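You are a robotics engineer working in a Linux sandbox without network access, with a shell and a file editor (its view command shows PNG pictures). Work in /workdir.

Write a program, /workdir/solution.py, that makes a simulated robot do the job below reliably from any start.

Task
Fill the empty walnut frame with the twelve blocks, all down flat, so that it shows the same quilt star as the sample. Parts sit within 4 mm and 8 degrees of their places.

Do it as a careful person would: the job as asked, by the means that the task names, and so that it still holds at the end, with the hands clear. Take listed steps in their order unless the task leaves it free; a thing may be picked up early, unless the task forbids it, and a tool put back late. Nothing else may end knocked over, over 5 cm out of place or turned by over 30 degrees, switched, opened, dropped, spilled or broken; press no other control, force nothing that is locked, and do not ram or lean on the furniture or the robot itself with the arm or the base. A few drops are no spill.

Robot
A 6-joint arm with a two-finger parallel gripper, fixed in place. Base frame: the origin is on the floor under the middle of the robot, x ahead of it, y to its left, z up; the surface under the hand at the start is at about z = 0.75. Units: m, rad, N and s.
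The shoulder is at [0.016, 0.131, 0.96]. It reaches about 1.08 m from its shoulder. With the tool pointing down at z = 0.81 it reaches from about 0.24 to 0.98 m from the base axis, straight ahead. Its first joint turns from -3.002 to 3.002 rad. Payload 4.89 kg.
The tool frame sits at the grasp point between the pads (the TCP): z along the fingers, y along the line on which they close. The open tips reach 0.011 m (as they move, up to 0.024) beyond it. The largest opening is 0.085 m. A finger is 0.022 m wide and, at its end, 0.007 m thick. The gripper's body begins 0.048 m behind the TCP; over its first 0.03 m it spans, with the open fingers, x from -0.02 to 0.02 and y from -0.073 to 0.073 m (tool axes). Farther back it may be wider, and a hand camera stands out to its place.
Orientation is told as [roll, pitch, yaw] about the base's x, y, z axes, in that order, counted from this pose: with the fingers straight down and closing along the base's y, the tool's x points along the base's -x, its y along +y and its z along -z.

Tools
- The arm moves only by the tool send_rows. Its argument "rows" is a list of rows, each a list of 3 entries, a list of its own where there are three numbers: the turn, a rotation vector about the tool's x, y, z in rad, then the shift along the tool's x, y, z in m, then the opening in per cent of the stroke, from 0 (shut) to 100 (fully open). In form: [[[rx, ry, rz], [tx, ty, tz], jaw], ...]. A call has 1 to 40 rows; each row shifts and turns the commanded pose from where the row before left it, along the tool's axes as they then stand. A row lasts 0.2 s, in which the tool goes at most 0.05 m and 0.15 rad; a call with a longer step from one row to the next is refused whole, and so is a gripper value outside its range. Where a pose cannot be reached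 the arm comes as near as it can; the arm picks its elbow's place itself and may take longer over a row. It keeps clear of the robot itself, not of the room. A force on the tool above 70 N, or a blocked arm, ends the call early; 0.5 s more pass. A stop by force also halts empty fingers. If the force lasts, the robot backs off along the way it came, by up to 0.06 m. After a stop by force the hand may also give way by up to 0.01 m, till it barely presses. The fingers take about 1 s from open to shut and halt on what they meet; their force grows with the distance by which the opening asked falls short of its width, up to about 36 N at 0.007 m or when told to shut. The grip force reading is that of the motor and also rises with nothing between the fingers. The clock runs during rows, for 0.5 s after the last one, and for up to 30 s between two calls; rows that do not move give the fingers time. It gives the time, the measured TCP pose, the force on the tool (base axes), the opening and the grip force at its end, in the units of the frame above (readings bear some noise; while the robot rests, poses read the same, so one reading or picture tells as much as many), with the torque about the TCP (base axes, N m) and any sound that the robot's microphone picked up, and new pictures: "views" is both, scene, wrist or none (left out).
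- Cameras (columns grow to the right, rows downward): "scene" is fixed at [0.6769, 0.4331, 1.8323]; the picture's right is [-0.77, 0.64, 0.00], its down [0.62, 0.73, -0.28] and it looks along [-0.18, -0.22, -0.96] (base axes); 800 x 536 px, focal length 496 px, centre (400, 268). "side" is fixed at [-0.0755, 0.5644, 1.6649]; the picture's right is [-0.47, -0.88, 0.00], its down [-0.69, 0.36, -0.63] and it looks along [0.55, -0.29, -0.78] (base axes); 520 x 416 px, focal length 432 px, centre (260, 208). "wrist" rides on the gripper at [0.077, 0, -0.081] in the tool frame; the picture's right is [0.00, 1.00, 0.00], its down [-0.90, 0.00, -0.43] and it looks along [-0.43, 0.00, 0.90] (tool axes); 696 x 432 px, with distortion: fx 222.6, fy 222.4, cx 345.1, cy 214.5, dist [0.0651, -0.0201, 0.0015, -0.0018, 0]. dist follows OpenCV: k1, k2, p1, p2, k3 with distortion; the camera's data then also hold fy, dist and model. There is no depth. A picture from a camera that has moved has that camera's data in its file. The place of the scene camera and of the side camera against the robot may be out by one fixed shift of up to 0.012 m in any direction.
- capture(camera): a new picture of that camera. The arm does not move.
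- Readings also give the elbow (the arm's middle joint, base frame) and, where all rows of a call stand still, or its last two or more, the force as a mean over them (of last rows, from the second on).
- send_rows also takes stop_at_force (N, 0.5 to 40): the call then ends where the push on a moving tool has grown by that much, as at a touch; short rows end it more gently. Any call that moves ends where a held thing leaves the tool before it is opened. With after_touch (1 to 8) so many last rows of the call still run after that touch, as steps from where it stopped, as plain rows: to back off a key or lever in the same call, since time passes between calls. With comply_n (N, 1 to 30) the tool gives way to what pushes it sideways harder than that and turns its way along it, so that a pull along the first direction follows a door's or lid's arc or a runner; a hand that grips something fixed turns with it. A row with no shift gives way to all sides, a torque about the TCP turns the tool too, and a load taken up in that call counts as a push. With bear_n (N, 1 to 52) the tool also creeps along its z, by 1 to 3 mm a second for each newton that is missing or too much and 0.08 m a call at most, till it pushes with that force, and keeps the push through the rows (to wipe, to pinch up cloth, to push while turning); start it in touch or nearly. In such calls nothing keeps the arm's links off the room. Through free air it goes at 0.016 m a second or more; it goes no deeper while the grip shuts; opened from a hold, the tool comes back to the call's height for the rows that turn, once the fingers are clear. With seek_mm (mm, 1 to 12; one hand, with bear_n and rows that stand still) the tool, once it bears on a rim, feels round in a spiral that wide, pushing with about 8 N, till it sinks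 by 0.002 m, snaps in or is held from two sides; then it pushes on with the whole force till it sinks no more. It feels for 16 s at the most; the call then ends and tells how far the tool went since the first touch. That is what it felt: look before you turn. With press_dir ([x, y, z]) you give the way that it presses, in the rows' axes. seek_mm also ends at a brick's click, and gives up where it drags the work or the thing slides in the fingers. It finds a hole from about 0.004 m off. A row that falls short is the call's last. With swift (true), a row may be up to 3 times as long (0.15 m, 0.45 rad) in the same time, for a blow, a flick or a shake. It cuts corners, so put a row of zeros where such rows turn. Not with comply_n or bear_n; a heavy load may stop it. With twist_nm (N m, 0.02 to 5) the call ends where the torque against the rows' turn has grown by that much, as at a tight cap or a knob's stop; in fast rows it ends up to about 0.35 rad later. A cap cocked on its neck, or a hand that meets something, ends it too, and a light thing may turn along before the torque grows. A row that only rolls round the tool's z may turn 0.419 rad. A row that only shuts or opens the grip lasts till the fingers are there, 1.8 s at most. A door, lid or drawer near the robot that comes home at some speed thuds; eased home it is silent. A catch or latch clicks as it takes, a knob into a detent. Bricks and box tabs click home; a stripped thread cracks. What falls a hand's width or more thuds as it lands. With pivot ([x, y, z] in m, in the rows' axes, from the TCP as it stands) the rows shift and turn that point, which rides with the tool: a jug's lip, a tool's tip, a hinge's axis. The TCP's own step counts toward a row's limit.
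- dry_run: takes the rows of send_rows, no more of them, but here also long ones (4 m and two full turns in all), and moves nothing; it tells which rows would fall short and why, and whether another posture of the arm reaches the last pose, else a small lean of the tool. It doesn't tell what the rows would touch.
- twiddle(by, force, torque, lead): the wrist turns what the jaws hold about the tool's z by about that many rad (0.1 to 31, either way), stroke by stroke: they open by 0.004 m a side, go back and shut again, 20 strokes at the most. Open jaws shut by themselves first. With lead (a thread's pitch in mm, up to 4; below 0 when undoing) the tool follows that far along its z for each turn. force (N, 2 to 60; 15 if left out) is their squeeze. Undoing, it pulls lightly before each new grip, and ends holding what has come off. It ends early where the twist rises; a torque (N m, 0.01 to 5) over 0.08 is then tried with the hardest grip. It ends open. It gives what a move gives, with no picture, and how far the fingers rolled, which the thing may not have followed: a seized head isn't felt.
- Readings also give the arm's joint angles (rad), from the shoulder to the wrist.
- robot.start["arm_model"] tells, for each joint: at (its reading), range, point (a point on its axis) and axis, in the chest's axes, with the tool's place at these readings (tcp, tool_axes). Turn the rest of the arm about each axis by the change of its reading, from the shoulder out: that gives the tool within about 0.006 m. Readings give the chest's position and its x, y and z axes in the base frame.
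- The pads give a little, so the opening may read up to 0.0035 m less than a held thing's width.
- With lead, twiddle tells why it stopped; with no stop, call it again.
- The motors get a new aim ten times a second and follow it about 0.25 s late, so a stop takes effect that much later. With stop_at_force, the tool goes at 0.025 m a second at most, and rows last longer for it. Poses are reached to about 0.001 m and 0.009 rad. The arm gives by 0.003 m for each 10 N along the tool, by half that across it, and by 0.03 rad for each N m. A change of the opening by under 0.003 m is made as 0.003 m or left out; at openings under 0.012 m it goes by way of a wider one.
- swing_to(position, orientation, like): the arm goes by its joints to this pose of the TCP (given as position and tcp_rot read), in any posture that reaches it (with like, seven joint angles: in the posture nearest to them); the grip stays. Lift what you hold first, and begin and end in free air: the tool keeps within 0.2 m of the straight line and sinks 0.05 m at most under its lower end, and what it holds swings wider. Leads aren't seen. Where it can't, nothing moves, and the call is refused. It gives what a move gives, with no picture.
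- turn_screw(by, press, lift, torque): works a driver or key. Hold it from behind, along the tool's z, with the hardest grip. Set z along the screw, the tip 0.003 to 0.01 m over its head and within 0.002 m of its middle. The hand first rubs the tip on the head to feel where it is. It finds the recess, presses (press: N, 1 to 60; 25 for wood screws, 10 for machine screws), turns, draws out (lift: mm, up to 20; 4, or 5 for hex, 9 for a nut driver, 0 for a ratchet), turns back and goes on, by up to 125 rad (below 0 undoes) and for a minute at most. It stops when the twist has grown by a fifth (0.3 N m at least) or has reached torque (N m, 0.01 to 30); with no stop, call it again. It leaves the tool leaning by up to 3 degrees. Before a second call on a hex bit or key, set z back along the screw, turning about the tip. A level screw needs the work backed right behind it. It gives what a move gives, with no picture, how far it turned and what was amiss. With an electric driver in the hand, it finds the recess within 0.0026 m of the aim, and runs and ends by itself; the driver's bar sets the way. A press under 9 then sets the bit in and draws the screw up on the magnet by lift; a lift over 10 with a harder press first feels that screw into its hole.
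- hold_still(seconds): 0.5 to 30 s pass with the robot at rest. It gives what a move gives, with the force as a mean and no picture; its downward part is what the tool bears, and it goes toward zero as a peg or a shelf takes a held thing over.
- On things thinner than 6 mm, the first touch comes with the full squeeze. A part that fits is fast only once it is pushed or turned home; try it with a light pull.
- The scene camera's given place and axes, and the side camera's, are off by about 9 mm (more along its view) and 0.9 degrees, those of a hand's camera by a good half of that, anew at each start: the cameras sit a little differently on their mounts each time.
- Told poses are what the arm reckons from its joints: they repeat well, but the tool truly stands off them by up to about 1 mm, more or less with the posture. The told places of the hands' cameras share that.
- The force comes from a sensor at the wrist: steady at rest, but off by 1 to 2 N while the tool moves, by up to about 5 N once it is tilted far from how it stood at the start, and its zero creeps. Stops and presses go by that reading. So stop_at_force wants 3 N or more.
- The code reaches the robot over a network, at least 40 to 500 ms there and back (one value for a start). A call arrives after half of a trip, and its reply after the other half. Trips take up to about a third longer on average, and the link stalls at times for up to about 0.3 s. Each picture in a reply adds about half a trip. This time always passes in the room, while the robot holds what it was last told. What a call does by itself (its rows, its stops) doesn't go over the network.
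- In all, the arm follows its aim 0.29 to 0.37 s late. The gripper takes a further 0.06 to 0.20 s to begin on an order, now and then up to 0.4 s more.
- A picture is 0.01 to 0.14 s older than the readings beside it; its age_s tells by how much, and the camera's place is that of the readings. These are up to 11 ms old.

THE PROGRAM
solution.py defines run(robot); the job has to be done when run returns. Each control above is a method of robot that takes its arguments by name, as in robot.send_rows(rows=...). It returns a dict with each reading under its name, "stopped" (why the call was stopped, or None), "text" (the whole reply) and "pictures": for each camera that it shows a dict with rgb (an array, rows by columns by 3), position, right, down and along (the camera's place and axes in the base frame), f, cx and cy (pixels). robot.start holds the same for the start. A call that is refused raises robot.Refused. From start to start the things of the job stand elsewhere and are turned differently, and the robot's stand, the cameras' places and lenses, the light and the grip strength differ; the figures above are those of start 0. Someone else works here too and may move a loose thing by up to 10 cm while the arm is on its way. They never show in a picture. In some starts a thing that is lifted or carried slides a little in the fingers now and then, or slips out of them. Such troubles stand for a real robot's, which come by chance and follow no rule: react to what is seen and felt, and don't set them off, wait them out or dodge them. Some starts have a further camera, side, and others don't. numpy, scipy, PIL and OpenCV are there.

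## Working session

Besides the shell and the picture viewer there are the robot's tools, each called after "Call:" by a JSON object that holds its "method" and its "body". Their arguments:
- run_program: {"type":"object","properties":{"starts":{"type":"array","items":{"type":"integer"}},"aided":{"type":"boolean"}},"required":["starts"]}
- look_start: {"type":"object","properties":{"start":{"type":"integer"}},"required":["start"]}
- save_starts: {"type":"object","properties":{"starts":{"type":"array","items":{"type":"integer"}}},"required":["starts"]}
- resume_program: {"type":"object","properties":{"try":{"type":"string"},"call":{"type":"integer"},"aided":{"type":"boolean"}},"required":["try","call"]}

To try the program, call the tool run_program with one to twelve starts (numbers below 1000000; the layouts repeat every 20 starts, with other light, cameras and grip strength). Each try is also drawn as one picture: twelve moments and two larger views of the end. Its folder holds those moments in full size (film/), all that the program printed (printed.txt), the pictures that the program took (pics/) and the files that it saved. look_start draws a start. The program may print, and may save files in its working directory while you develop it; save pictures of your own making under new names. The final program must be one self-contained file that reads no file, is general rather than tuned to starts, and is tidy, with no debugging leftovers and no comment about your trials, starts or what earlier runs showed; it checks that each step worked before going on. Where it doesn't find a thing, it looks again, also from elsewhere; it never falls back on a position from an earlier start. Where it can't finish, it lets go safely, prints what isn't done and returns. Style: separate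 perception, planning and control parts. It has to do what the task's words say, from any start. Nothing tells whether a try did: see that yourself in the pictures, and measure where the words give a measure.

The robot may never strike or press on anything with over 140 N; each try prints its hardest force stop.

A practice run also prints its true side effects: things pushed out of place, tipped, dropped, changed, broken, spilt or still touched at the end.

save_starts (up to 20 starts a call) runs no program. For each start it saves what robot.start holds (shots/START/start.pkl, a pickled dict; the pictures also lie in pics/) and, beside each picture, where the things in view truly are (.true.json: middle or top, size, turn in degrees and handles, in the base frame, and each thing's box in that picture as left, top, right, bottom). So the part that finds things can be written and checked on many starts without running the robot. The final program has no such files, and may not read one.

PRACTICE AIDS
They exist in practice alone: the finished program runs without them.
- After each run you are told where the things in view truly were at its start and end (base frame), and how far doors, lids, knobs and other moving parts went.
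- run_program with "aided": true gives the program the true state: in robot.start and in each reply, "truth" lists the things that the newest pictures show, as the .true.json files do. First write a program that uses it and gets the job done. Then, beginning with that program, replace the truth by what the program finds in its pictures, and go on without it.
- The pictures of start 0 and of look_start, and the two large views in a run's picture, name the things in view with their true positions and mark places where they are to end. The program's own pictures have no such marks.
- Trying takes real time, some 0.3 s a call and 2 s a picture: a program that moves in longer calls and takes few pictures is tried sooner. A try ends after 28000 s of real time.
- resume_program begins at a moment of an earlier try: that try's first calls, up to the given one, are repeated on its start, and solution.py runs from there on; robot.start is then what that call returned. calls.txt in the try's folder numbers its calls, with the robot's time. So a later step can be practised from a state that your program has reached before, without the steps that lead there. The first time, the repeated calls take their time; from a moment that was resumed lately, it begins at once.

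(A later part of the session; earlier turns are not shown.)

View /workdir/dev/c.png

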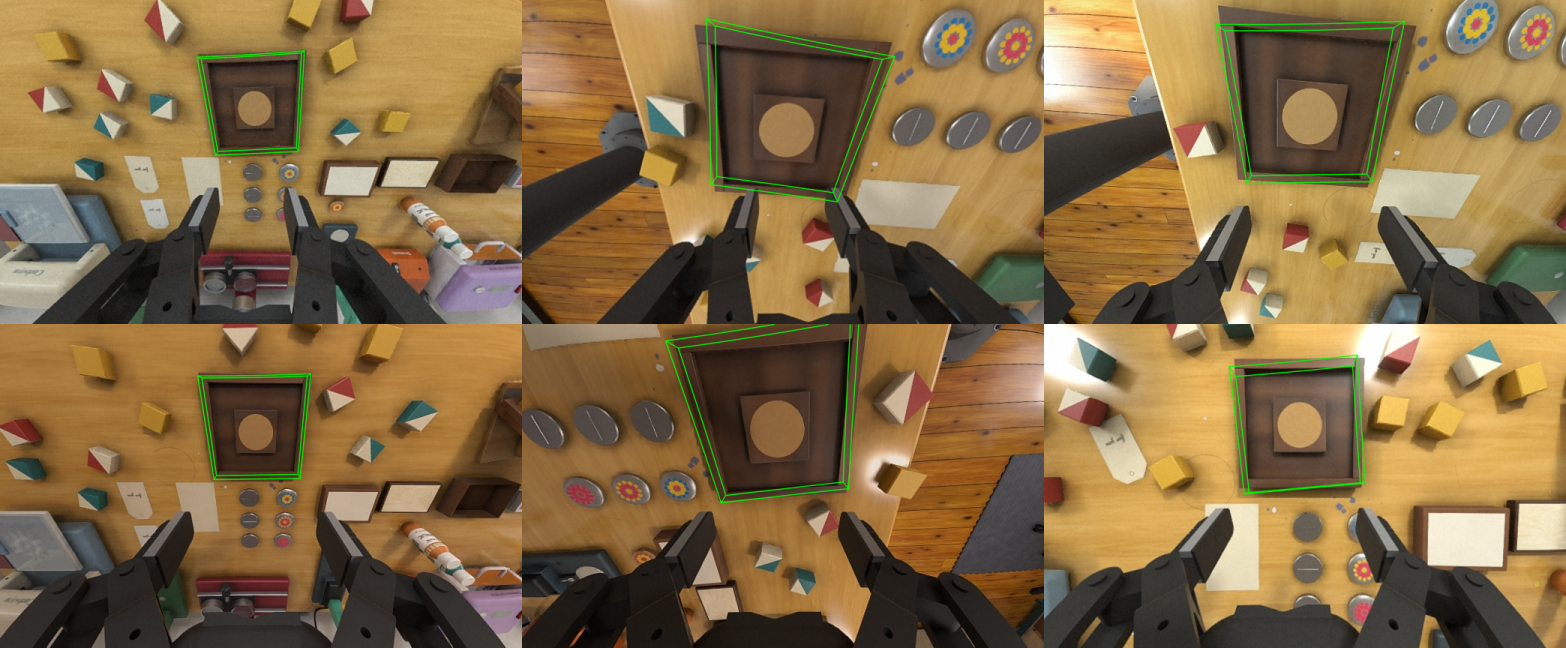

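```bash
cd /workdir; ls; wc -l src/*.py dev/*.py; cat src/a_head.py src/b_view.py
```

```text
dev
pics
runs
shots
solution.py
src
start0
   180 src/a_head.py
   190 src/b_view.py
   110 src/c_frame.py
   209 src/d_block.py
    96 src/e_star.py
    29 src/f_relief.py
   317 src/g_plan.py
    83 src/h_arm.py
   274 src/i_job.py
    11 dev/col.py
    10 dev/common.py
     6 dev/crop.py
    16 dev/mont.py
    24 dev/rect.py
    36 dev/rp.py
     7 dev/sh.py
  1489 dev/sol.py
    18 dev/summ.py
     8 dev/t1.py
    16 dev/t2.py
    29 dev/t_blocks.py
    21 dev/t_cal.py
    11 dev/t_cal2.py
    20 dev/t_close.py
    46 dev/t_dims.py
     7 dev/t_held.py
    20 dev/t_paint.py
    32 dev/t_plan.py
    13 dev/t_q.py
    22 dev/t_q2.py
    26 dev/t_room.py
    11 dev/t_sample.py
    27 dev/z_dev.py
  3414 total
"""Fill the walnut frame with the twelve blocks so that it shows the sample's quilt star.

The file has five parts: shapes, perception, planning, control and the job itself.
Lengths are in metres and angles in radians, in the robot's base frame unless stated.
"""
from dataclasses import dataclass, field, replace
from functools import cached_property, lru_cache
from itertools import product

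import cv2
import numpy as np
from scipy.optimize import least_squares
from scipy.spatial.transform import Rotation

# ======================================================================================
# Shapes
# ======================================================================================

TABLE_Z = 0.75
BLOCK_HALF = np.array([0.017, 0.017, 0.011])
BEVEL = 0.0012
FRAME_HALF, POCKET_HALF, HUB_HALF, DISC_RADIUS = 0.082, 0.0705, 0.0345, 0.029
FRAME_HEIGHT, FLOOR_HEIGHT = 0.020, 0.012
CELL = 0.035
PAINTS = ("yellow", "red", "teal", "white")
SEARCH_EXTENT = (0.33, 0.62)
QUARTER = np.pi / 2
UP = np.array([0.0, 0.0, 1.0])
TOOL_DOWN = np.diag([-1.0, 1.0, -1.0])


def wrap(angle, period=2 * np.pi):
    return (angle + period / 2) % period - period / 2


def turn(axis, angle):
    """Rotation matrices about the x, y or z axis (0, 1, 2) for one angle or many."""
    vector = np.asarray(angle, float)[..., None] * np.eye(3)[axis]
    return Rotation.from_rotvec(vector).as_matrix()


def ramp(value, low, high):
    """-1 at `low`, +1 at `high`, linear between them and constant beyond."""
    return np.clip(2 * (value - low) / (high - low) - 1, -1, 1)


def lattice(*axes):
    return np.stack(np.meshgrid(*axes, indexing="ij"), -1).reshape(-1, len(axes))


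def unit(vector):
    return vector / np.linalg.norm(vector)


@dataclass(eq=False)
class Box:
    """A cuboid by its middle, its axes (columns) and its half sizes."""
    centre: np.ndarray
    axes: np.ndarray
    half: np.ndarray

    @property
    def yaw(self):
        return np.arctan2(self.axes[1, 0], self.axes[0, 0])

    def to_world(self, points):
        return np.asarray(points) @ self.axes.T + self.centre

    def to_local(self, points):
        return (np.asarray(points) - self.centre) @ self.axes

    def corners(self, margin=0.0):
        return self.to_world(lattice(*[(-1, 1)] * 3) * (self.half + margin))

    def skin(self, spacing):
        """Points all over the surface."""
        points = lattice(*(np.linspace(-half, half, int(np.ceil(2 * half / spacing)) + 1) for half in self.half))
        return self.to_world(points[(np.abs(points) > self.half - 1e-6).any(1)])

    def shifted(self, shift):
        return replace(self, centre=self.centre + shift)

    def distance(self, points):
        """Distance of points from the surface, negative inside."""
        over = np.abs(self.to_local(points)) - self.half
        return np.linalg.norm(np.maximum(over, 0), axis=-1) + np.minimum(over.max(-1), 0)

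    def hides(self, points, eye, margin=0.0):
        """Which of the points have this box between themselves and the eye."""
        origin = self.to_local(eye)
        ray = self.to_local(points) - origin + 1e-12
        a, b = (-self.half - margin - origin) / ray, (self.half + margin - origin) / ray
        enter, leave = np.minimum(a, b).max(-1), np.maximum(a, b).min(-1)
        return (enter < leave) & (enter < 1) & (leave > 0)


@dataclass(eq=False)
class Block(Box):
    """A star point block has its colour where x + y > 0 and is white elsewhere."""
    colour: str = "yellow"

    @property
    def lies_flat(self):
        return abs(self.axes[2, 2]) > 0.999 and self.centre[2] < TABLE_Z + BLOCK_HALF[2] + 0.002

    def lookalikes(self):
        """The same block with each choice of axes that fits its paint."""
        spins = turn(2, QUARTER * np.arange(4 if self.colour == "yellow" else 1))
        flips = np.eye(3), np.array([[0, 1, 0], [1, 0, 0], [0, 0, -1]])
        return [replace(self, axes=self.axes @ flip @ spin) for flip in flips for spin in spins]


def frame_box(x, y, yaw):
    return Box(np.array([x, y, TABLE_Z + FRAME_HEIGHT / 2]), turn(2, yaw),
               np.array([FRAME_HALF, FRAME_HALF, FRAME_HEIGHT / 2]))


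@dataclass
class Pose:
    """A tool pose. The yaw is not wrapped, as it tells how far the wrist is wound."""
    position: np.ndarray
    yaw: float = 0.0
    pitch: float = 0.0
    roll: float = 0.0

    @cached_property
    def axes(self):
        return Rotation.from_euler("xyz", [self.roll, self.pitch, self.yaw]).as_matrix() @ TOOL_DOWN

    @property
    def vector(self):
        return np.r_[self.position, self.yaw, self.pitch, self.roll]

    def shifted(self, shift):
        return replace(self, position=self.position + shift)

    def backed(self, distance):
        return self.shifted(-distance * self.axes[:, 2])

    def towards(self, other, share):
        vector = self.vector + share * (other.vector - self.vector)
        return Pose(vector[:3], *vector[3:])

    def steps_to(self, other, shift, angle):
        """Poses on the way to another, at most that far and that angle apart."""
        change = other.vector - self.vector
        count = int(max(np.linalg.norm(change[:3]) / shift, np.abs(change[3:]).sum() / angle)) + 1
        return [self.towards(other, (i + 1) / count) for i in range(count)]

    def offset_to(self, other):
        """The turn and the shift that lead to another pose, in this one's tool axes."""
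        return Rotation.from_matrix(self.axes.T @ other.axes).as_rotvec(), (other.position - self.position) @ self.axes


def finger_reach(opening):
    """How far the fingertips stand beyond the TCP."""
    return np.interp(opening, [0, 0.034, 0.047, 0.065, 0.085], [0.0239, 0.0232, 0.0219, 0.018, 0.011])


def hand_boxes(opening):
    """Pads, knuckles, links and body of the gripper in the tool frame."""
    tip, side = finger_reach(opening), opening / 2
    spans = [(0.011, side, side + 0.008, tip - 0.022, tip),
             (0.014, side, side + 0.016, tip - 0.045, tip - 0.022),
             (0.020, side - 0.003, side + 0.033, tip - 0.060, tip - 0.045),
             (0.020, min(side, 0.02) - 0.008, 0.073, -0.085, tip - 0.060)]
    boxes = [Box(np.array([0, sign * (y0 + y1) / 2, (z0 + z1) / 2]), np.eye(3),
                 np.array([x, (y1 - y0) / 2, (z1 - z0) / 2]))
             for x, y0, y1, z0, z1 in spans for sign in (-1, 1)]
    return boxes + [Box(np.array([0, 0, -0.11]), np.eye(3), np.array([0.036, 0.04, 0.045]))]


def carried(box, pose):
    """A box given in the tool frame, in the base frame."""
    return replace(box, centre=pose.position + pose.axes @ box.centre, axes=pose.axes @ box.axes)


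def in_hand(box, pose):
    """A box given in the base frame, in the tool frame."""
    return replace(box, centre=(box.centre - pose.position) @ pose.axes, axes=pose.axes.T @ box.axes)


# ======================================================================================
# Perception
# ======================================================================================

class View:
    """A picture with its camera; `mount` (shift, turn) corrects the camera's told place."""

    def __init__(self, picture, tool=None, opening=None, mount=np.zeros(6)):
        self.rgb = np.asarray(picture["rgb"])
        self.told_eye = np.array(picture["position"], float)
        told_axes = np.array([picture["right"], picture["down"], picture["along"]], float).T
        self.told_axes = Rotation.from_matrix(told_axes).as_matrix()
        self.focal = np.array([picture["f"], picture.get("fy", picture["f"])])
        self.middle = np.array([picture["cx"], picture["cy"]])
        self.distortion = picture.get("dist", np.zeros(5))
        self.tool, self.opening = tool, opening
        self.set_mount(mount)

    def set_mount(self, mount):
        self.eye = self.told_eye + self.told_axes @ mount[:3]
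        self.axes = self.told_axes @ Rotation.from_rotvec(mount[3:]).as_matrix()
        self.__dict__.pop("usable", None)

    def project(self, points):
        """Pixels of points; those beyond the lens's field land far outside the picture."""
        local = (points - self.eye) @ self.axes
        depth = np.maximum(local[..., 2], 1e-3)
        x, y = local[..., 0] / depth, local[..., 1] / depth
        k1, k2, p1, p2, k3 = self.distortion
        r2 = np.minimum(x * x + y * y, 3.5)
        gain = 1 + r2 * (k1 + r2 * (k2 + r2 * k3))
        u = x * gain + 2 * p1 * x * y + p2 * (r2 + 2 * x * x)
        v = y * gain + 2 * p2 * x * y + p1 * (r2 + 2 * y * y)
        return np.stack([u, v], -1) * self.focal + self.middle

    def point_at(self, pixel, height):
        """Where a pixel's ray meets the level plane at that height."""
        flat = cv2.undistortPoints(((np.array(pixel, float) - self.middle) / self.focal)[None, None],
                                   np.eye(3), np.array(self.distortion, float))[0, 0]
        ray = self.axes @ np.r_[flat, 1]
        return self.eye + ray * (height - self.eye[2]) / min(ray[2], -1e-3)

    def outline(self, boxes, margin):
        """Mask of the pixels that the boxes cover."""
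        mask = np.zeros(self.rgb.shape[:2], np.uint8)
        for box in boxes:
            pixels = np.clip(self.project(box.corners(margin)), -4000, 4000)
            cv2.fillConvexPoly(mask, cv2.convexHull(pixels.round().astype(np.int32)), 1)
        return mask > 0

    @cached_property
    def usable(self):
        """1 where the picture shows the room, 0 on the hand and in the squeezed corners."""
        rows, columns = np.indices(self.rgb.shape[:2])
        radius = np.hypot(columns - self.middle[0], rows - self.middle[1]) / self.focal[0]
        mask = radius < 1.68
        if self.tool is not None:
            mask &= ~self.outline([carried(box, self.tool) for box in hand_boxes(self.opening)], 0.001)
        return mask.astype(np.float32)

    @cached_property
    def image(self):
        return self.rgb.astype(np.float32)

    @cached_property
    def tones(self):
        """Log brightness, yellowness and redness; shade hardly changes the last two."""
        red, green, blue = np.log(cv2.GaussianBlur(self.image, (0, 0), 0.8) + 4).transpose(2, 0, 1)
        return (red + green) / 2, (red + green) / 2 - blue, red - green

    @cached_property
    def wood_tones(self):
        """Brightness and yellowness of the bare table around each pixel, and its redness."""
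        light, yellowness, redness = self.tones
        woody = (self.usable > 0) & (yellowness > 0.3) & (np.abs(redness - 0.22) < 0.16)
        woody &= light > np.percentile(light, 75) - 0.7

        def around(tone, scale):
            usual = np.median(tone[woody]) if woody.any() else np.median(tone)
            small = np.clip(np.where(woody, tone, usual)[::4, ::4] * scale, 0, 255).astype(np.uint8)
            return cv2.resize(cv2.medianBlur(small, 45), tone.shape[::-1]).astype(np.float32) / scale

        return around(light, 44), around(yellowness, 160), around(redness, 300)

    @cached_property
    def paint(self):
        """Per pixel, in the order of PAINTS: +1 for surely that paint, -1 for surely not."""
        light, yellowness, redness = self.tones
        wood_light, wood_yellowness, wood_redness = self.wood_tones
        light, redness = light - wood_light, redness - wood_redness
        share = yellowness / np.maximum(wood_yellowness, 0.1)
        green_over_blue = yellowness - self.tones[2] / 2
        yellow = np.minimum.reduce([ramp(share, 1.05, 1.35), ramp(np.abs(redness), 0.3, 0.15), ramp(light, -1.3, -1)])
        red_over_green = 2 * np.exp(light) * np.sinh(self.tones[2] / 2)
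        red = np.minimum(np.maximum(ramp(redness, 0.3, 0.6), ramp(red_over_green, 0.25, 0.45)),
                         ramp(green_over_blue, 0.4, 0.2))
        teal = np.minimum(ramp(redness, -0.3, -0.6), ramp(np.abs(green_over_blue), 0.5, 0.3))
        white = np.minimum.reduce([ramp(share, 0.8, 0.5), ramp(np.abs(redness + 0.15), 0.35, 0.2),
                                   ramp(light, -0.8, -0.45)])
        return (np.dstack([yellow, red, teal, white]) * self.usable[..., None]).astype(np.float32)

    @cached_property
    def warm(self):
        """Like the yellow paint's map, but only meant to tell it from walnut and other paints."""
        light, yellowness, redness = (tone - wood for tone, wood in zip(self.tones, self.wood_tones))
        share = 1 + yellowness / np.maximum(self.wood_tones[1], 0.1)
        warm = np.minimum.reduce([ramp(share, 0.5, 0.85), ramp(np.abs(redness), 0.35, 0.2), ramp(light, -0.8, -0.5)])
        return (warm * self.usable).astype(np.float32)

    @cached_property
    def bare(self):
        """1 where the picture shows bare wood, so that nothing stands along that ray."""
        light, yellowness, redness = (tone - wood for tone, wood in zip(self.tones, self.wood_tones))
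        share = 1 + yellowness / np.maximum(self.wood_tones[1], 0.1)
        wood = (share > 0.7) & (np.abs(redness) < 0.14) & (light > -0.65)
        return cv2.erode((wood * self.usable).astype(np.float32), np.ones((3, 3)))

    @cached_property
    def grain(self):
        """Per pixel, the direction across the edge there as (cos, sin) of twice its angle."""
        logs = np.log(cv2.GaussianBlur(self.image, (0, 0), 0.8) + 20)
        dx, dy = (cv2.Sobel(logs, -1, *order, scale=1 / 8) for order in ((1, 0), (0, 1)))
        xx, yy, xy = (dx * dx).mean(-1), (dy * dy).mean(-1), (dx * dy).mean(-1)
        power = xx + yy
        floor = 0.018 ** 2 + 2 * np.median(power) + 0.5 * cv2.dilate(power, np.ones((3, 3)))
        field = np.dstack([xx - yy, 2 * xy]) * (1.5 * self.usable / (power + floor))[..., None]
        return cv2.GaussianBlur(field.astype(np.float32), (0, 0), 0.8)


def pick(image, pixels):
    """Interpolated values of an image at pixels (..., 2); 0 outside it."""
    flat = np.asarray(pixels, np.float32).reshape(-1, 2)
    count = len(flat)
    flat = np.concatenate([flat, np.zeros((1024 - count % 1024, 2), np.float32)])
    values = cv2.remap(image, flat.reshape(-1, 1024, 2), None, cv2.INTER_LINEAR)
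    return values.reshape(-1, *image.shape[2:])[:count].reshape(pixels.shape[:-1] + image.shape[2:])


@dataclass
class Edges:
    """Points of a model (its own frame) with the picture's edges found for them."""
    points: np.ndarray
    pixels: np.ndarray
    normals: np.ndarray
    weights: np.ndarray
    trust: np.ndarray

    def misses(self, view, box):
        return ((view.project(box.to_world(self.points)) - self.pixels) * self.normals).sum(-1)

    def agreement(self, view, box):
        agrees = (np.abs(self.misses(view, box)) < 1.2) & (self.weights > 0)
        return (agrees * self.trust).sum() / max(self.trust.sum(), 25)


def find_edges(view, box, points, tangents, reach, trust, darker=None):
    """Search `reach` pixels to either side of a model's edge points for the picture's edge.

    With `darker` (a direction in the model for each point) only edges count
    at which the brightness falls that way.
    """
    world = box.to_world(points)
    pixels = view.project(world)
    along = view.project(world + 1e-3 * tangents @ box.axes.T) - pixels
    along /= np.linalg.norm(along, axis=-1, keepdims=True)
    normals = along[:, ::-1] * [1, -1]
    steps = np.arange(-reach - 1.5, reach + 1.6, 0.5)
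    lines = pixels[:, None] + steps[:, None] * normals[:, None]
    strips = lines[:, :, None] + np.arange(-2, 3)[:, None] * along[:, None, None]
    profile = pick(view.image, strips).mean(2)
    slope = (profile[:, 4:] + profile[:, 3:-1] - profile[:, 1:-3] - profile[:, :-4]) / 3
    if darker is None:
        strength = np.linalg.norm(slope, axis=-1) / np.sqrt(3)
    else:
        way = view.project(world + 1e-3 * darker @ box.axes.T) - pixels
        strength = -slope[..., :2].mean(-1) * np.sign((way * normals).sum(-1))[:, None]
    steps = steps[3:-3]
    before, here, after = strength[:, :-2], strength[:, 1:-1], strength[:, 2:]
    merit = np.where((here >= before) & (here > after), here, 0) / (1 + (steps / reach) ** 2)
    best = (np.arange(len(points)), merit.argmax(1))
    bend = np.minimum(before[best] - 2 * here[best] + after[best], -1e-6)
    offset = steps[best[1]] + np.clip(0.25 * (before[best] - after[best]) / bend, -0.5, 0.5)
    weights = np.clip((here[best] - 2) / 8, 0, 1) * (merit[best] > 0)
    return Edges(points, pixels + offset[:, None] * normals, normals, weights * trust, trust)


def robust_fit(residuals, start, scale):
    return least_squares(residuals, start, loss="cauchy", f_scale=scale, x_scale=1e-3, max_nfev=40).x
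```

```bash
cd /workdir; cat src/c_frame.py src/d_block.py
```

```text
# ---- the frame -----------------------------------------------------------------------

def square_ring(half, count=10):
    side = np.stack([np.full(count, half), np.linspace(-half, half, count, endpoint=False), np.zeros(count)], -1)
    return np.concatenate([side @ quarter.T for quarter in turn(2, QUARTER * np.arange(4))])


def spot_frame(view):
    """How well the best place matches, and that frame: a pale disc in a dark hub and rim."""
    step, top = 0.003, TABLE_Z + FRAME_HEIGHT
    places = lattice(np.arange(0.15, 1.15, step), np.arange(-0.7, 1.0, step), [top])
    pixels = view.project(places).reshape(len(np.unique(places[:, 0])), -1, 2)
    light = np.where(pick(view.usable, pixels) > 0.99, pick(view.tones[0], pixels), np.median(view.tones[0]))
    radius = np.hypot(*(np.indices((25, 25)) - 12)) * step
    disc, ring = radius < DISC_RADIUS - 0.002, np.abs(radius - HUB_HALF + 0.001) < 0.0025
    contrast = cv2.filter2D(light, -1, (disc / disc.sum() - ring / ring.sum()).astype(np.float32))
    peaks = np.flatnonzero(contrast == cv2.dilate(contrast, np.ones((15, 15))))
    yaws = np.radians(np.arange(-45, 45, 2))

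    def light_on(points):
        pixels = view.project(points)
        seen = pick(view.usable, pixels) > 0.99
        return np.where(seen, pick(view.tones[0], pixels), np.nan)

    best = (0.0, None)
    for peak in peaks[np.argsort(-contrast.flat[peaks])[:30]]:
        rim, outside = (light_on(places[peak] + square_ring(FRAME_HALF + d) @ turn(2, -yaws))
                        for d in (-0.005, 0.007))
        darker = np.nan_to_num(np.clip(outside - rim, -0.8, 0.8)).mean(1)
        paler = np.nan_to_num(np.clip(light.flat[peak] - rim, -0.8, 0.5)).mean(1)
        match = np.cbrt(np.clip(contrast.flat[peak], 0, 0.7) * np.maximum(darker, 0) * np.maximum(paler, 0))
        if match.max() > best[0]:
            best = (match.max(), frame_box(*places[peak, :2], yaws[match.argmax()]))
    return best


def frame_edges(view, frame, hiders, reach):
    """The disc's rim and the frame's outline as found in a view."""
    top = FRAME_HEIGHT / 2
    angles = np.linspace(0, 2 * np.pi, 48, endpoint=False)
    outward = np.stack([np.cos(angles), np.sin(angles), 0 * angles], -1)
    points, darker, trust = [outward * DISC_RADIUS + top * UP], [outward], [np.ones(len(angles))]
    eye = frame.to_local(view.eye)
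    spots = np.linspace(-0.076, 0.076, 24)[:, None]
    for side in turn(2, QUARTER * np.arange(4)):
        wall_shows = eye @ side[:, 0] > FRAME_HALF
        points.append(side[:, 0] * FRAME_HALF + spots * side[:, 1] + (-top if wall_shows else top) * UP)
        darker.append(np.tile(-side[:, 0], (len(spots), 1)))
        trust.append(np.full(len(spots), 0.2 if wall_shows else 1.0))
    points, darker, trust = np.concatenate(points), np.concatenate(darker), np.concatenate(trust)
    clear = np.ones(len(points), bool)
    for shift in (-0.003, 0.003):
        clear &= pick(view.usable, view.project(frame.to_world(points + shift * darker))) > 0.99
    for box in hiders:
        clear &= ~box.hides(frame.to_world(points), view.eye, 0.002)
    return find_edges(view, frame, points[clear], np.cross(UP, darker[clear]), reach, trust[clear], darker[clear])


def fit_frame(view, frame, hiders):
    """The frame's place from its edges in one view, and the share of them that agree."""
    for reach in (8, 4, 2):
        edges = frame_edges(view, frame, hiders(frame), reach)
        if (edges.weights > 0).sum() < 25:
            return frame, 0.0
        frame = frame_box(*robust_fit(lambda p: edges.weights * edges.misses(view, frame_box(*p)),
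                                      [*frame.centre[:2], frame.yaw], reach / 4))
    return frame, edges.agreement(view, frame)


def sight_frame(view):
    """The frame's rough place and its edges for a camera whose mount is unknown, or None."""
    def residuals(mount):
        view.set_mount(mount)
        return np.r_[edges.weights * edges.misses(view, frame), mount[:3] / 0.01, mount[3:] / 0.02]

    frame, mount = spot_frame(view)[1], np.zeros(6)
    if frame is None:
        return None
    for reach in (14, 10, 6, 3, 2):
        edges = frame_edges(view, frame, (), reach)
        if (edges.weights > 0).sum() < 50:
            return None
        mount = robust_fit(residuals, mount, reach / 4)
        view.set_mount(mount)
    return (frame, edges) if edges.agreement(view, frame) > 0.6 else None


def calibrate(views, sightings):
    """The camera mount that makes views of the frame agree, that frame and the worst agreement."""
    def unpack(p):
        for view in views:
            view.set_mount(p[:6])
        return frame_box(*p[6:])

    def residuals(p):
        frame = unpack(p)
        misses = [edges.weights * edges.misses(view, frame) for view, edges in zip(views, found)]
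        return np.concatenate(misses + [p[:3] / 0.02, p[3:6] / 0.04])

    first = sightings[0][0]
    found = [replace(edges, points=edges.points @ turn(2, np.round((first.yaw - frame.yaw) / QUARTER) * QUARTER))
             for frame, edges in sightings]
    p = robust_fit(residuals, np.r_[np.zeros(6), first.centre[:2], first.yaw], 10)
    for reach in (3, 2):
        found = [frame_edges(view, unpack(p), (), reach) for view in views]
        p = robust_fit(residuals, p, reach / 4)
    frame = unpack(p)
    return p[:6], frame, min(edges.agreement(view, frame) for view, edges in zip(views, found))


# ---- the blocks ----------------------------------------------------------------------

@lru_cache
def block_faces(spacing):
    """Sample points on a block's faces, their normals, and whether they bear its colour."""
    points, normals = [], []
    for axis, sign in product(range(3), (-1, 1)):
        counts = np.round(2 * BLOCK_HALF / spacing).astype(int)
        ticks = [(np.arange(n) + 0.5) * 2 * half / n - half for n, half in zip(counts, BLOCK_HALF)]
        ticks[axis] = [sign * BLOCK_HALF[axis]]
        points.append(lattice(*ticks))
        normals.append(np.tile(sign * np.eye(3)[axis], (len(points[-1]), 1)))
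    points, normals = np.concatenate(points), np.concatenate(normals)
    off_seam = np.abs(points[:, 0] + points[:, 1]) > 1e-4
    return points[off_seam], normals[off_seam], (points[:, 0] + points[:, 1] > 0)[off_seam]


@lru_cache
def block_lines(two_tone):
    """Sample points on a block's edges and seams, their tangents and the faces that meet there."""
    unit, rows = np.eye(3), []
    shares = np.linspace(-0.8, 0.8, 6)
    for along in range(3):
        a, b = (along + 1) % 3, (along + 2) % 3
        for sign_a, sign_b, share in product((-1, 1), (-1, 1), shares):
            point = (sign_a * unit[a] + sign_b * unit[b]) * (BLOCK_HALF - BEVEL / 3)
            rows.append((point + share * unit[along] * BLOCK_HALF, unit[along], sign_a * unit[a], sign_b * unit[b]))
    for sign, share in product((-1, 1), shares) if two_tone else ():
        rows.append((np.array([share, -share, sign]) * BLOCK_HALF, np.array([0.7, -0.7, 0]), sign * UP, sign * UP))
    return [np.array(column) for column in zip(*rows)]


def paint_match(view, colour, centres, axes, spacing=0.0043, swell=0.0):
    """For many poses: the summed paint agreement and the seen and whole area, in block faces."""
    points, normals, coloured = block_faces(spacing)
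    points = points * (1 + swell / BLOCK_HALF)
    sight = np.einsum("ni,nij->nj", view.eye - centres, axes)
    sight /= np.linalg.norm(sight, axis=1, keepdims=True)
    area = np.maximum(sight @ normals.T, 0) * (spacing / (2 * BLOCK_HALF[0])) ** 2
    facing = area.any(0)
    pixels = view.project(centres[:, None] + points[facing] @ axes.transpose(0, 2, 1))
    paint, area = pick(view.paint, pixels), area[:, facing]
    white = PAINTS.index("yellow" if colour == "yellow" else "white")
    value = np.where(coloured[facing], paint[..., PAINTS.index(colour)], paint[..., white])
    return (area * value).sum(1), (area * pick(view.usable, pixels)).sum(1), area.sum(1)


def edge_match(view, colour, centres, axes):
    """For many poses: how well the picture's edges run along the block's, 0 to about 1."""
    points, tangents, first, second = block_lines(colour != "yellow")
    sight = np.einsum("ni,nij->nj", view.eye - centres, axes)[:, None] - points
    shows_first, shows_second = (sight * first).sum(-1) > 0, (sight * second).sum(-1) > 0
    crease = shows_first & shows_second & (first != second).any(1)
    weight = (shows_first | shows_second) * np.where(crease, 0.4, 1.0)
    pixels, ahead = (view.project(centres[:, None] + p @ axes.transpose(0, 2, 1))
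                     for p in (points, points + 1e-3 * tangents))
    du, dv = np.moveaxis(ahead - pixels, -1, 0)
    length = np.hypot(du, dv) + 1e-9
    grain = pick(view.grain, pixels)
    value = (grain[..., 0] * (dv * dv - du * du) - grain[..., 1] * 2 * du * dv) / length ** 2
    return (weight * length * value).sum(1) / (weight * length).sum(1)


def block_match(views, colour, centres, axes):
    return np.mean([paint_match(view, colour, centres, axes)[0] / 1.4 + edge_match(view, colour, centres, axes)
                    for view in views], axis=0)


def climb(score, start, spread, rounds, count, shrink=0.65):
    """Maximise a score of many parameter rows by ever narrower random search."""
    random = np.random.default_rng(0)
    best, spread = np.array(start, float), np.array(spread, float)
    for _ in range(rounds):
        trials = best + spread * random.normal(size=(count, len(best))) * (np.arange(count) > 0)[:, None]
        values = score(trials)
        best, spread = trials[values.argmax()], spread * shrink
    return best, values.max()


def views_of(point, views, count=3):
    """The nearest views that show the surroundings of a point."""
    around = point + lattice(*[(-0.012, 0.012)] * 3)
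    showing = [view for view in views if pick(view.usable, view.project(around)).mean() > 0.6]
    return sorted(showing, key=lambda view: np.linalg.norm(view.eye - point))[:count]


def fit_flat_block(views, colour, near, radius=0.015):
    """The block lying flat with its middle near a point, at that point's height."""
    def poses(rows):
        return np.c_[rows[:, :2], np.full(len(rows), near[2])], turn(2, rows[:, 2])

    offsets = np.linspace(-radius, radius, 7)
    yaws = np.arange(0, QUARTER, 0.27) if colour == "yellow" else np.arange(0, 2 * np.pi, 0.4)
    rows = lattice(near[0] + offsets, near[1] + offsets, yaws)
    rough = sum(paint_match(view, colour, *poses(rows), spacing=0.0068)[0] for view in views[:2])
    starts = [rows[rough.argmax()]]
    if colour == "yellow":
        starts = [starts[0] + [0, 0, extra] for extra in (-0.5, 0, 0.5)]

    def score(trials):
        return block_match(views, colour, *poses(trials))

    row = max((climb(score, start, (0.003, 0.003, 0.15), 3, 50) for start in starts), key=lambda r: r[1])[0]
    centres, axes = poses(climb(score, row, (0.001, 0.001, 0.06), 4, 40)[0][None])
    return Block(centres[0], axes[0], BLOCK_HALF, colour)


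def block_evidence(view, block):
    """Paint agreement, its excess over the surroundings, and edge agreement, where it is seen."""
    pose = block.centre[None], block.axes[None]
    inside, seen, whole = (value[0] for value in paint_match(view, block.colour, *pose))
    swollen, swollen_seen, _ = (value[0] for value in paint_match(view, block.colour, *pose, swell=0.008))
    inside /= max(seen, 0.05)
    around = (swollen / max(swollen_seen, 0.05) - 0.4 * inside) / 0.6
    return np.array([inside, inside - around, edge_match(view, block.colour, *pose)[0] * whole / max(seen, 0.05)])


def paint_spots(view, colour, middle, extent):
    """Places around a point where a block's worth of that paint stands out."""
    step, height = 0.003, TABLE_Z + 1.5 * BLOCK_HALF[2]
    x, y = (middle[i] + np.arange(-extent[i], extent[i], step) for i in (0, 1))
    places = lattice(x, y, [height])
    paint = pick(view.paint, view.project(places))[:, PAINTS.index(colour)].reshape(len(x), len(y))
    seen = pick(view.usable, view.project(places)).reshape(paint.shape)
    share = (paint + seen) / 2
    contrast = cv2.GaussianBlur(share, (0, 0), 0.008 / step) - cv2.GaussianBlur(share, (0, 0), 0.03 / step)
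    peaks = np.flatnonzero((contrast == cv2.dilate(contrast, np.ones((9, 9)))) & (contrast > 0.15))
    return [(contrast.flat[peak], places[peak]) for peak in peaks]


def is_sure(views, block):
    """Whether the views bear out a block in that pose."""
    inside, excess, edges = np.mean([block_evidence(view, block) for view in views], axis=0)
    least = 0.2 if block.colour != "yellow" else -0.3
    return inside > least and edges > 0.2 and excess + 2 * edges > 1.65


def find_flat_blocks(views, colour, middle, taken):
    """Blocks of a colour flat on the table, the surest first; none in the `taken` boxes."""
    spots = [spot for view in views for spot in paint_spots(view, colour, middle, SEARCH_EXTENT)]
    tried, found = [], []
    for _, place in sorted(spots, key=lambda spot: -spot[0]):
        place = np.r_[place[:2], TABLE_Z + BLOCK_HALF[2]]
        near = views_of(place, views)
        if not near or any(np.linalg.norm(place - other) < 0.018 for other in tried):
            continue
        if any(box.distance(place) < 0.006 for box in [*taken, *(block for _, block in found)]):
            continue
        tried.append(place)
        block = fit_flat_block(near, colour, place)
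        if is_sure(near, block) and all(box.distance(block.centre) > 0.012 for box in taken):
            _, excess, edges = np.mean([block_evidence(view, block) for view in near], axis=0)
            found.append((excess + 2 * edges + 0.3 * min(len(near), 2), block))
    blocks = []
    for _, block in sorted(found, key=lambda item: -item[0]):
        if all(np.linalg.norm(block.centre - other.centre) > 0.028 for other in blocks):
            blocks.append(block)
    return blocks


def held_edges(view, block, reach):
    """The outline of a held block's front, the back edge of its top, and its seam."""
    axes = block.axes.T @ view.tool.axes
    front = np.eye(3)[np.abs(axes[:, 0]).argmax()] * np.sign(axes[np.abs(axes[:, 0]).argmax(), 0])
    up = -np.eye(3)[np.abs(axes[:, 2]).argmax()] * np.sign(axes[np.abs(axes[:, 2]).argmax(), 2])
    side = np.cross(up, front)
    lines = [((front - up) * BLOCK_HALF, side, 0.75, 9),
             ((up - front) * BLOCK_HALF + front * BEVEL, side, 0.6, 7),
             ((front + side) * BLOCK_HALF, up, 0.6, 4),
             ((front - side) * BLOCK_HALF, up, 0.6, 4)]
    if block.colour != "yellow":
        lines.append((up * BLOCK_HALF, np.array([1.0, -1.0, 0.0]), 0.65, 9))
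    points = np.concatenate([middle + np.linspace(-span, span, count)[:, None] * tangent * BLOCK_HALF
                             for middle, tangent, span, count in lines])
    tangents = np.concatenate([np.tile(tangent, (count, 1)) for _, tangent, _, count in lines])
    return find_edges(view, block, points, tangents, reach, np.ones(len(points)))


def fit_held_block(view, expected):
    """The block between the fingers, or None, and whether it has slid from where it was taken."""
    tool = view.tool.axes

    def poses(rows):
        spin = Rotation.from_rotvec(rows[:, 3:] * tool[:, 1]).as_matrix()
        return expected.centre + rows[:, :3] @ tool.T, spin @ expected.axes

    def block_for(row):
        centres, axes = poses(row[None])
        return replace(expected, centre=centres[0], axes=axes[0])

    def score(rows):
        return block_match([view], expected.colour, *poses(rows))

    def refine(row, firmness):
        for reach in (3, 2):
            edges = held_edges(view, block_for(row), reach)
            row = robust_fit(lambda p: np.r_[edges.weights * edges.misses(view, block_for(p)), p * firmness],
                             row, 0.5)
        return row, np.sum(edges.weights * np.exp(-(edges.misses(view, block_for(row)) / 0.7) ** 2)) / len(edges.points)

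    firm, firm_fit = refine(climb(score, np.zeros(4), (0.001, 0.0004, 0, 0), 4, 30)[0], [100, 100, 900, 60])
    loose, loose_fit = refine(climb(score, firm, (0.004, 0.0004, 0.004, 0.15), 9, 120, 0.7)[0], [30, 100, 30, 1])
    gain = np.diff(score(np.array([firm, loose])))[0]
    slid = gain > 0.12 or (loose_fit > firm_fit + 0.15 and gain > -0.03)
    row, fit = (loose, loose_fit) if slid else (firm, firm_fit)
    seen = fit > 0.3 and block_evidence(view, block_for(row))[0] > -0.2
    return (block_for(row) if seen else None), slid
```

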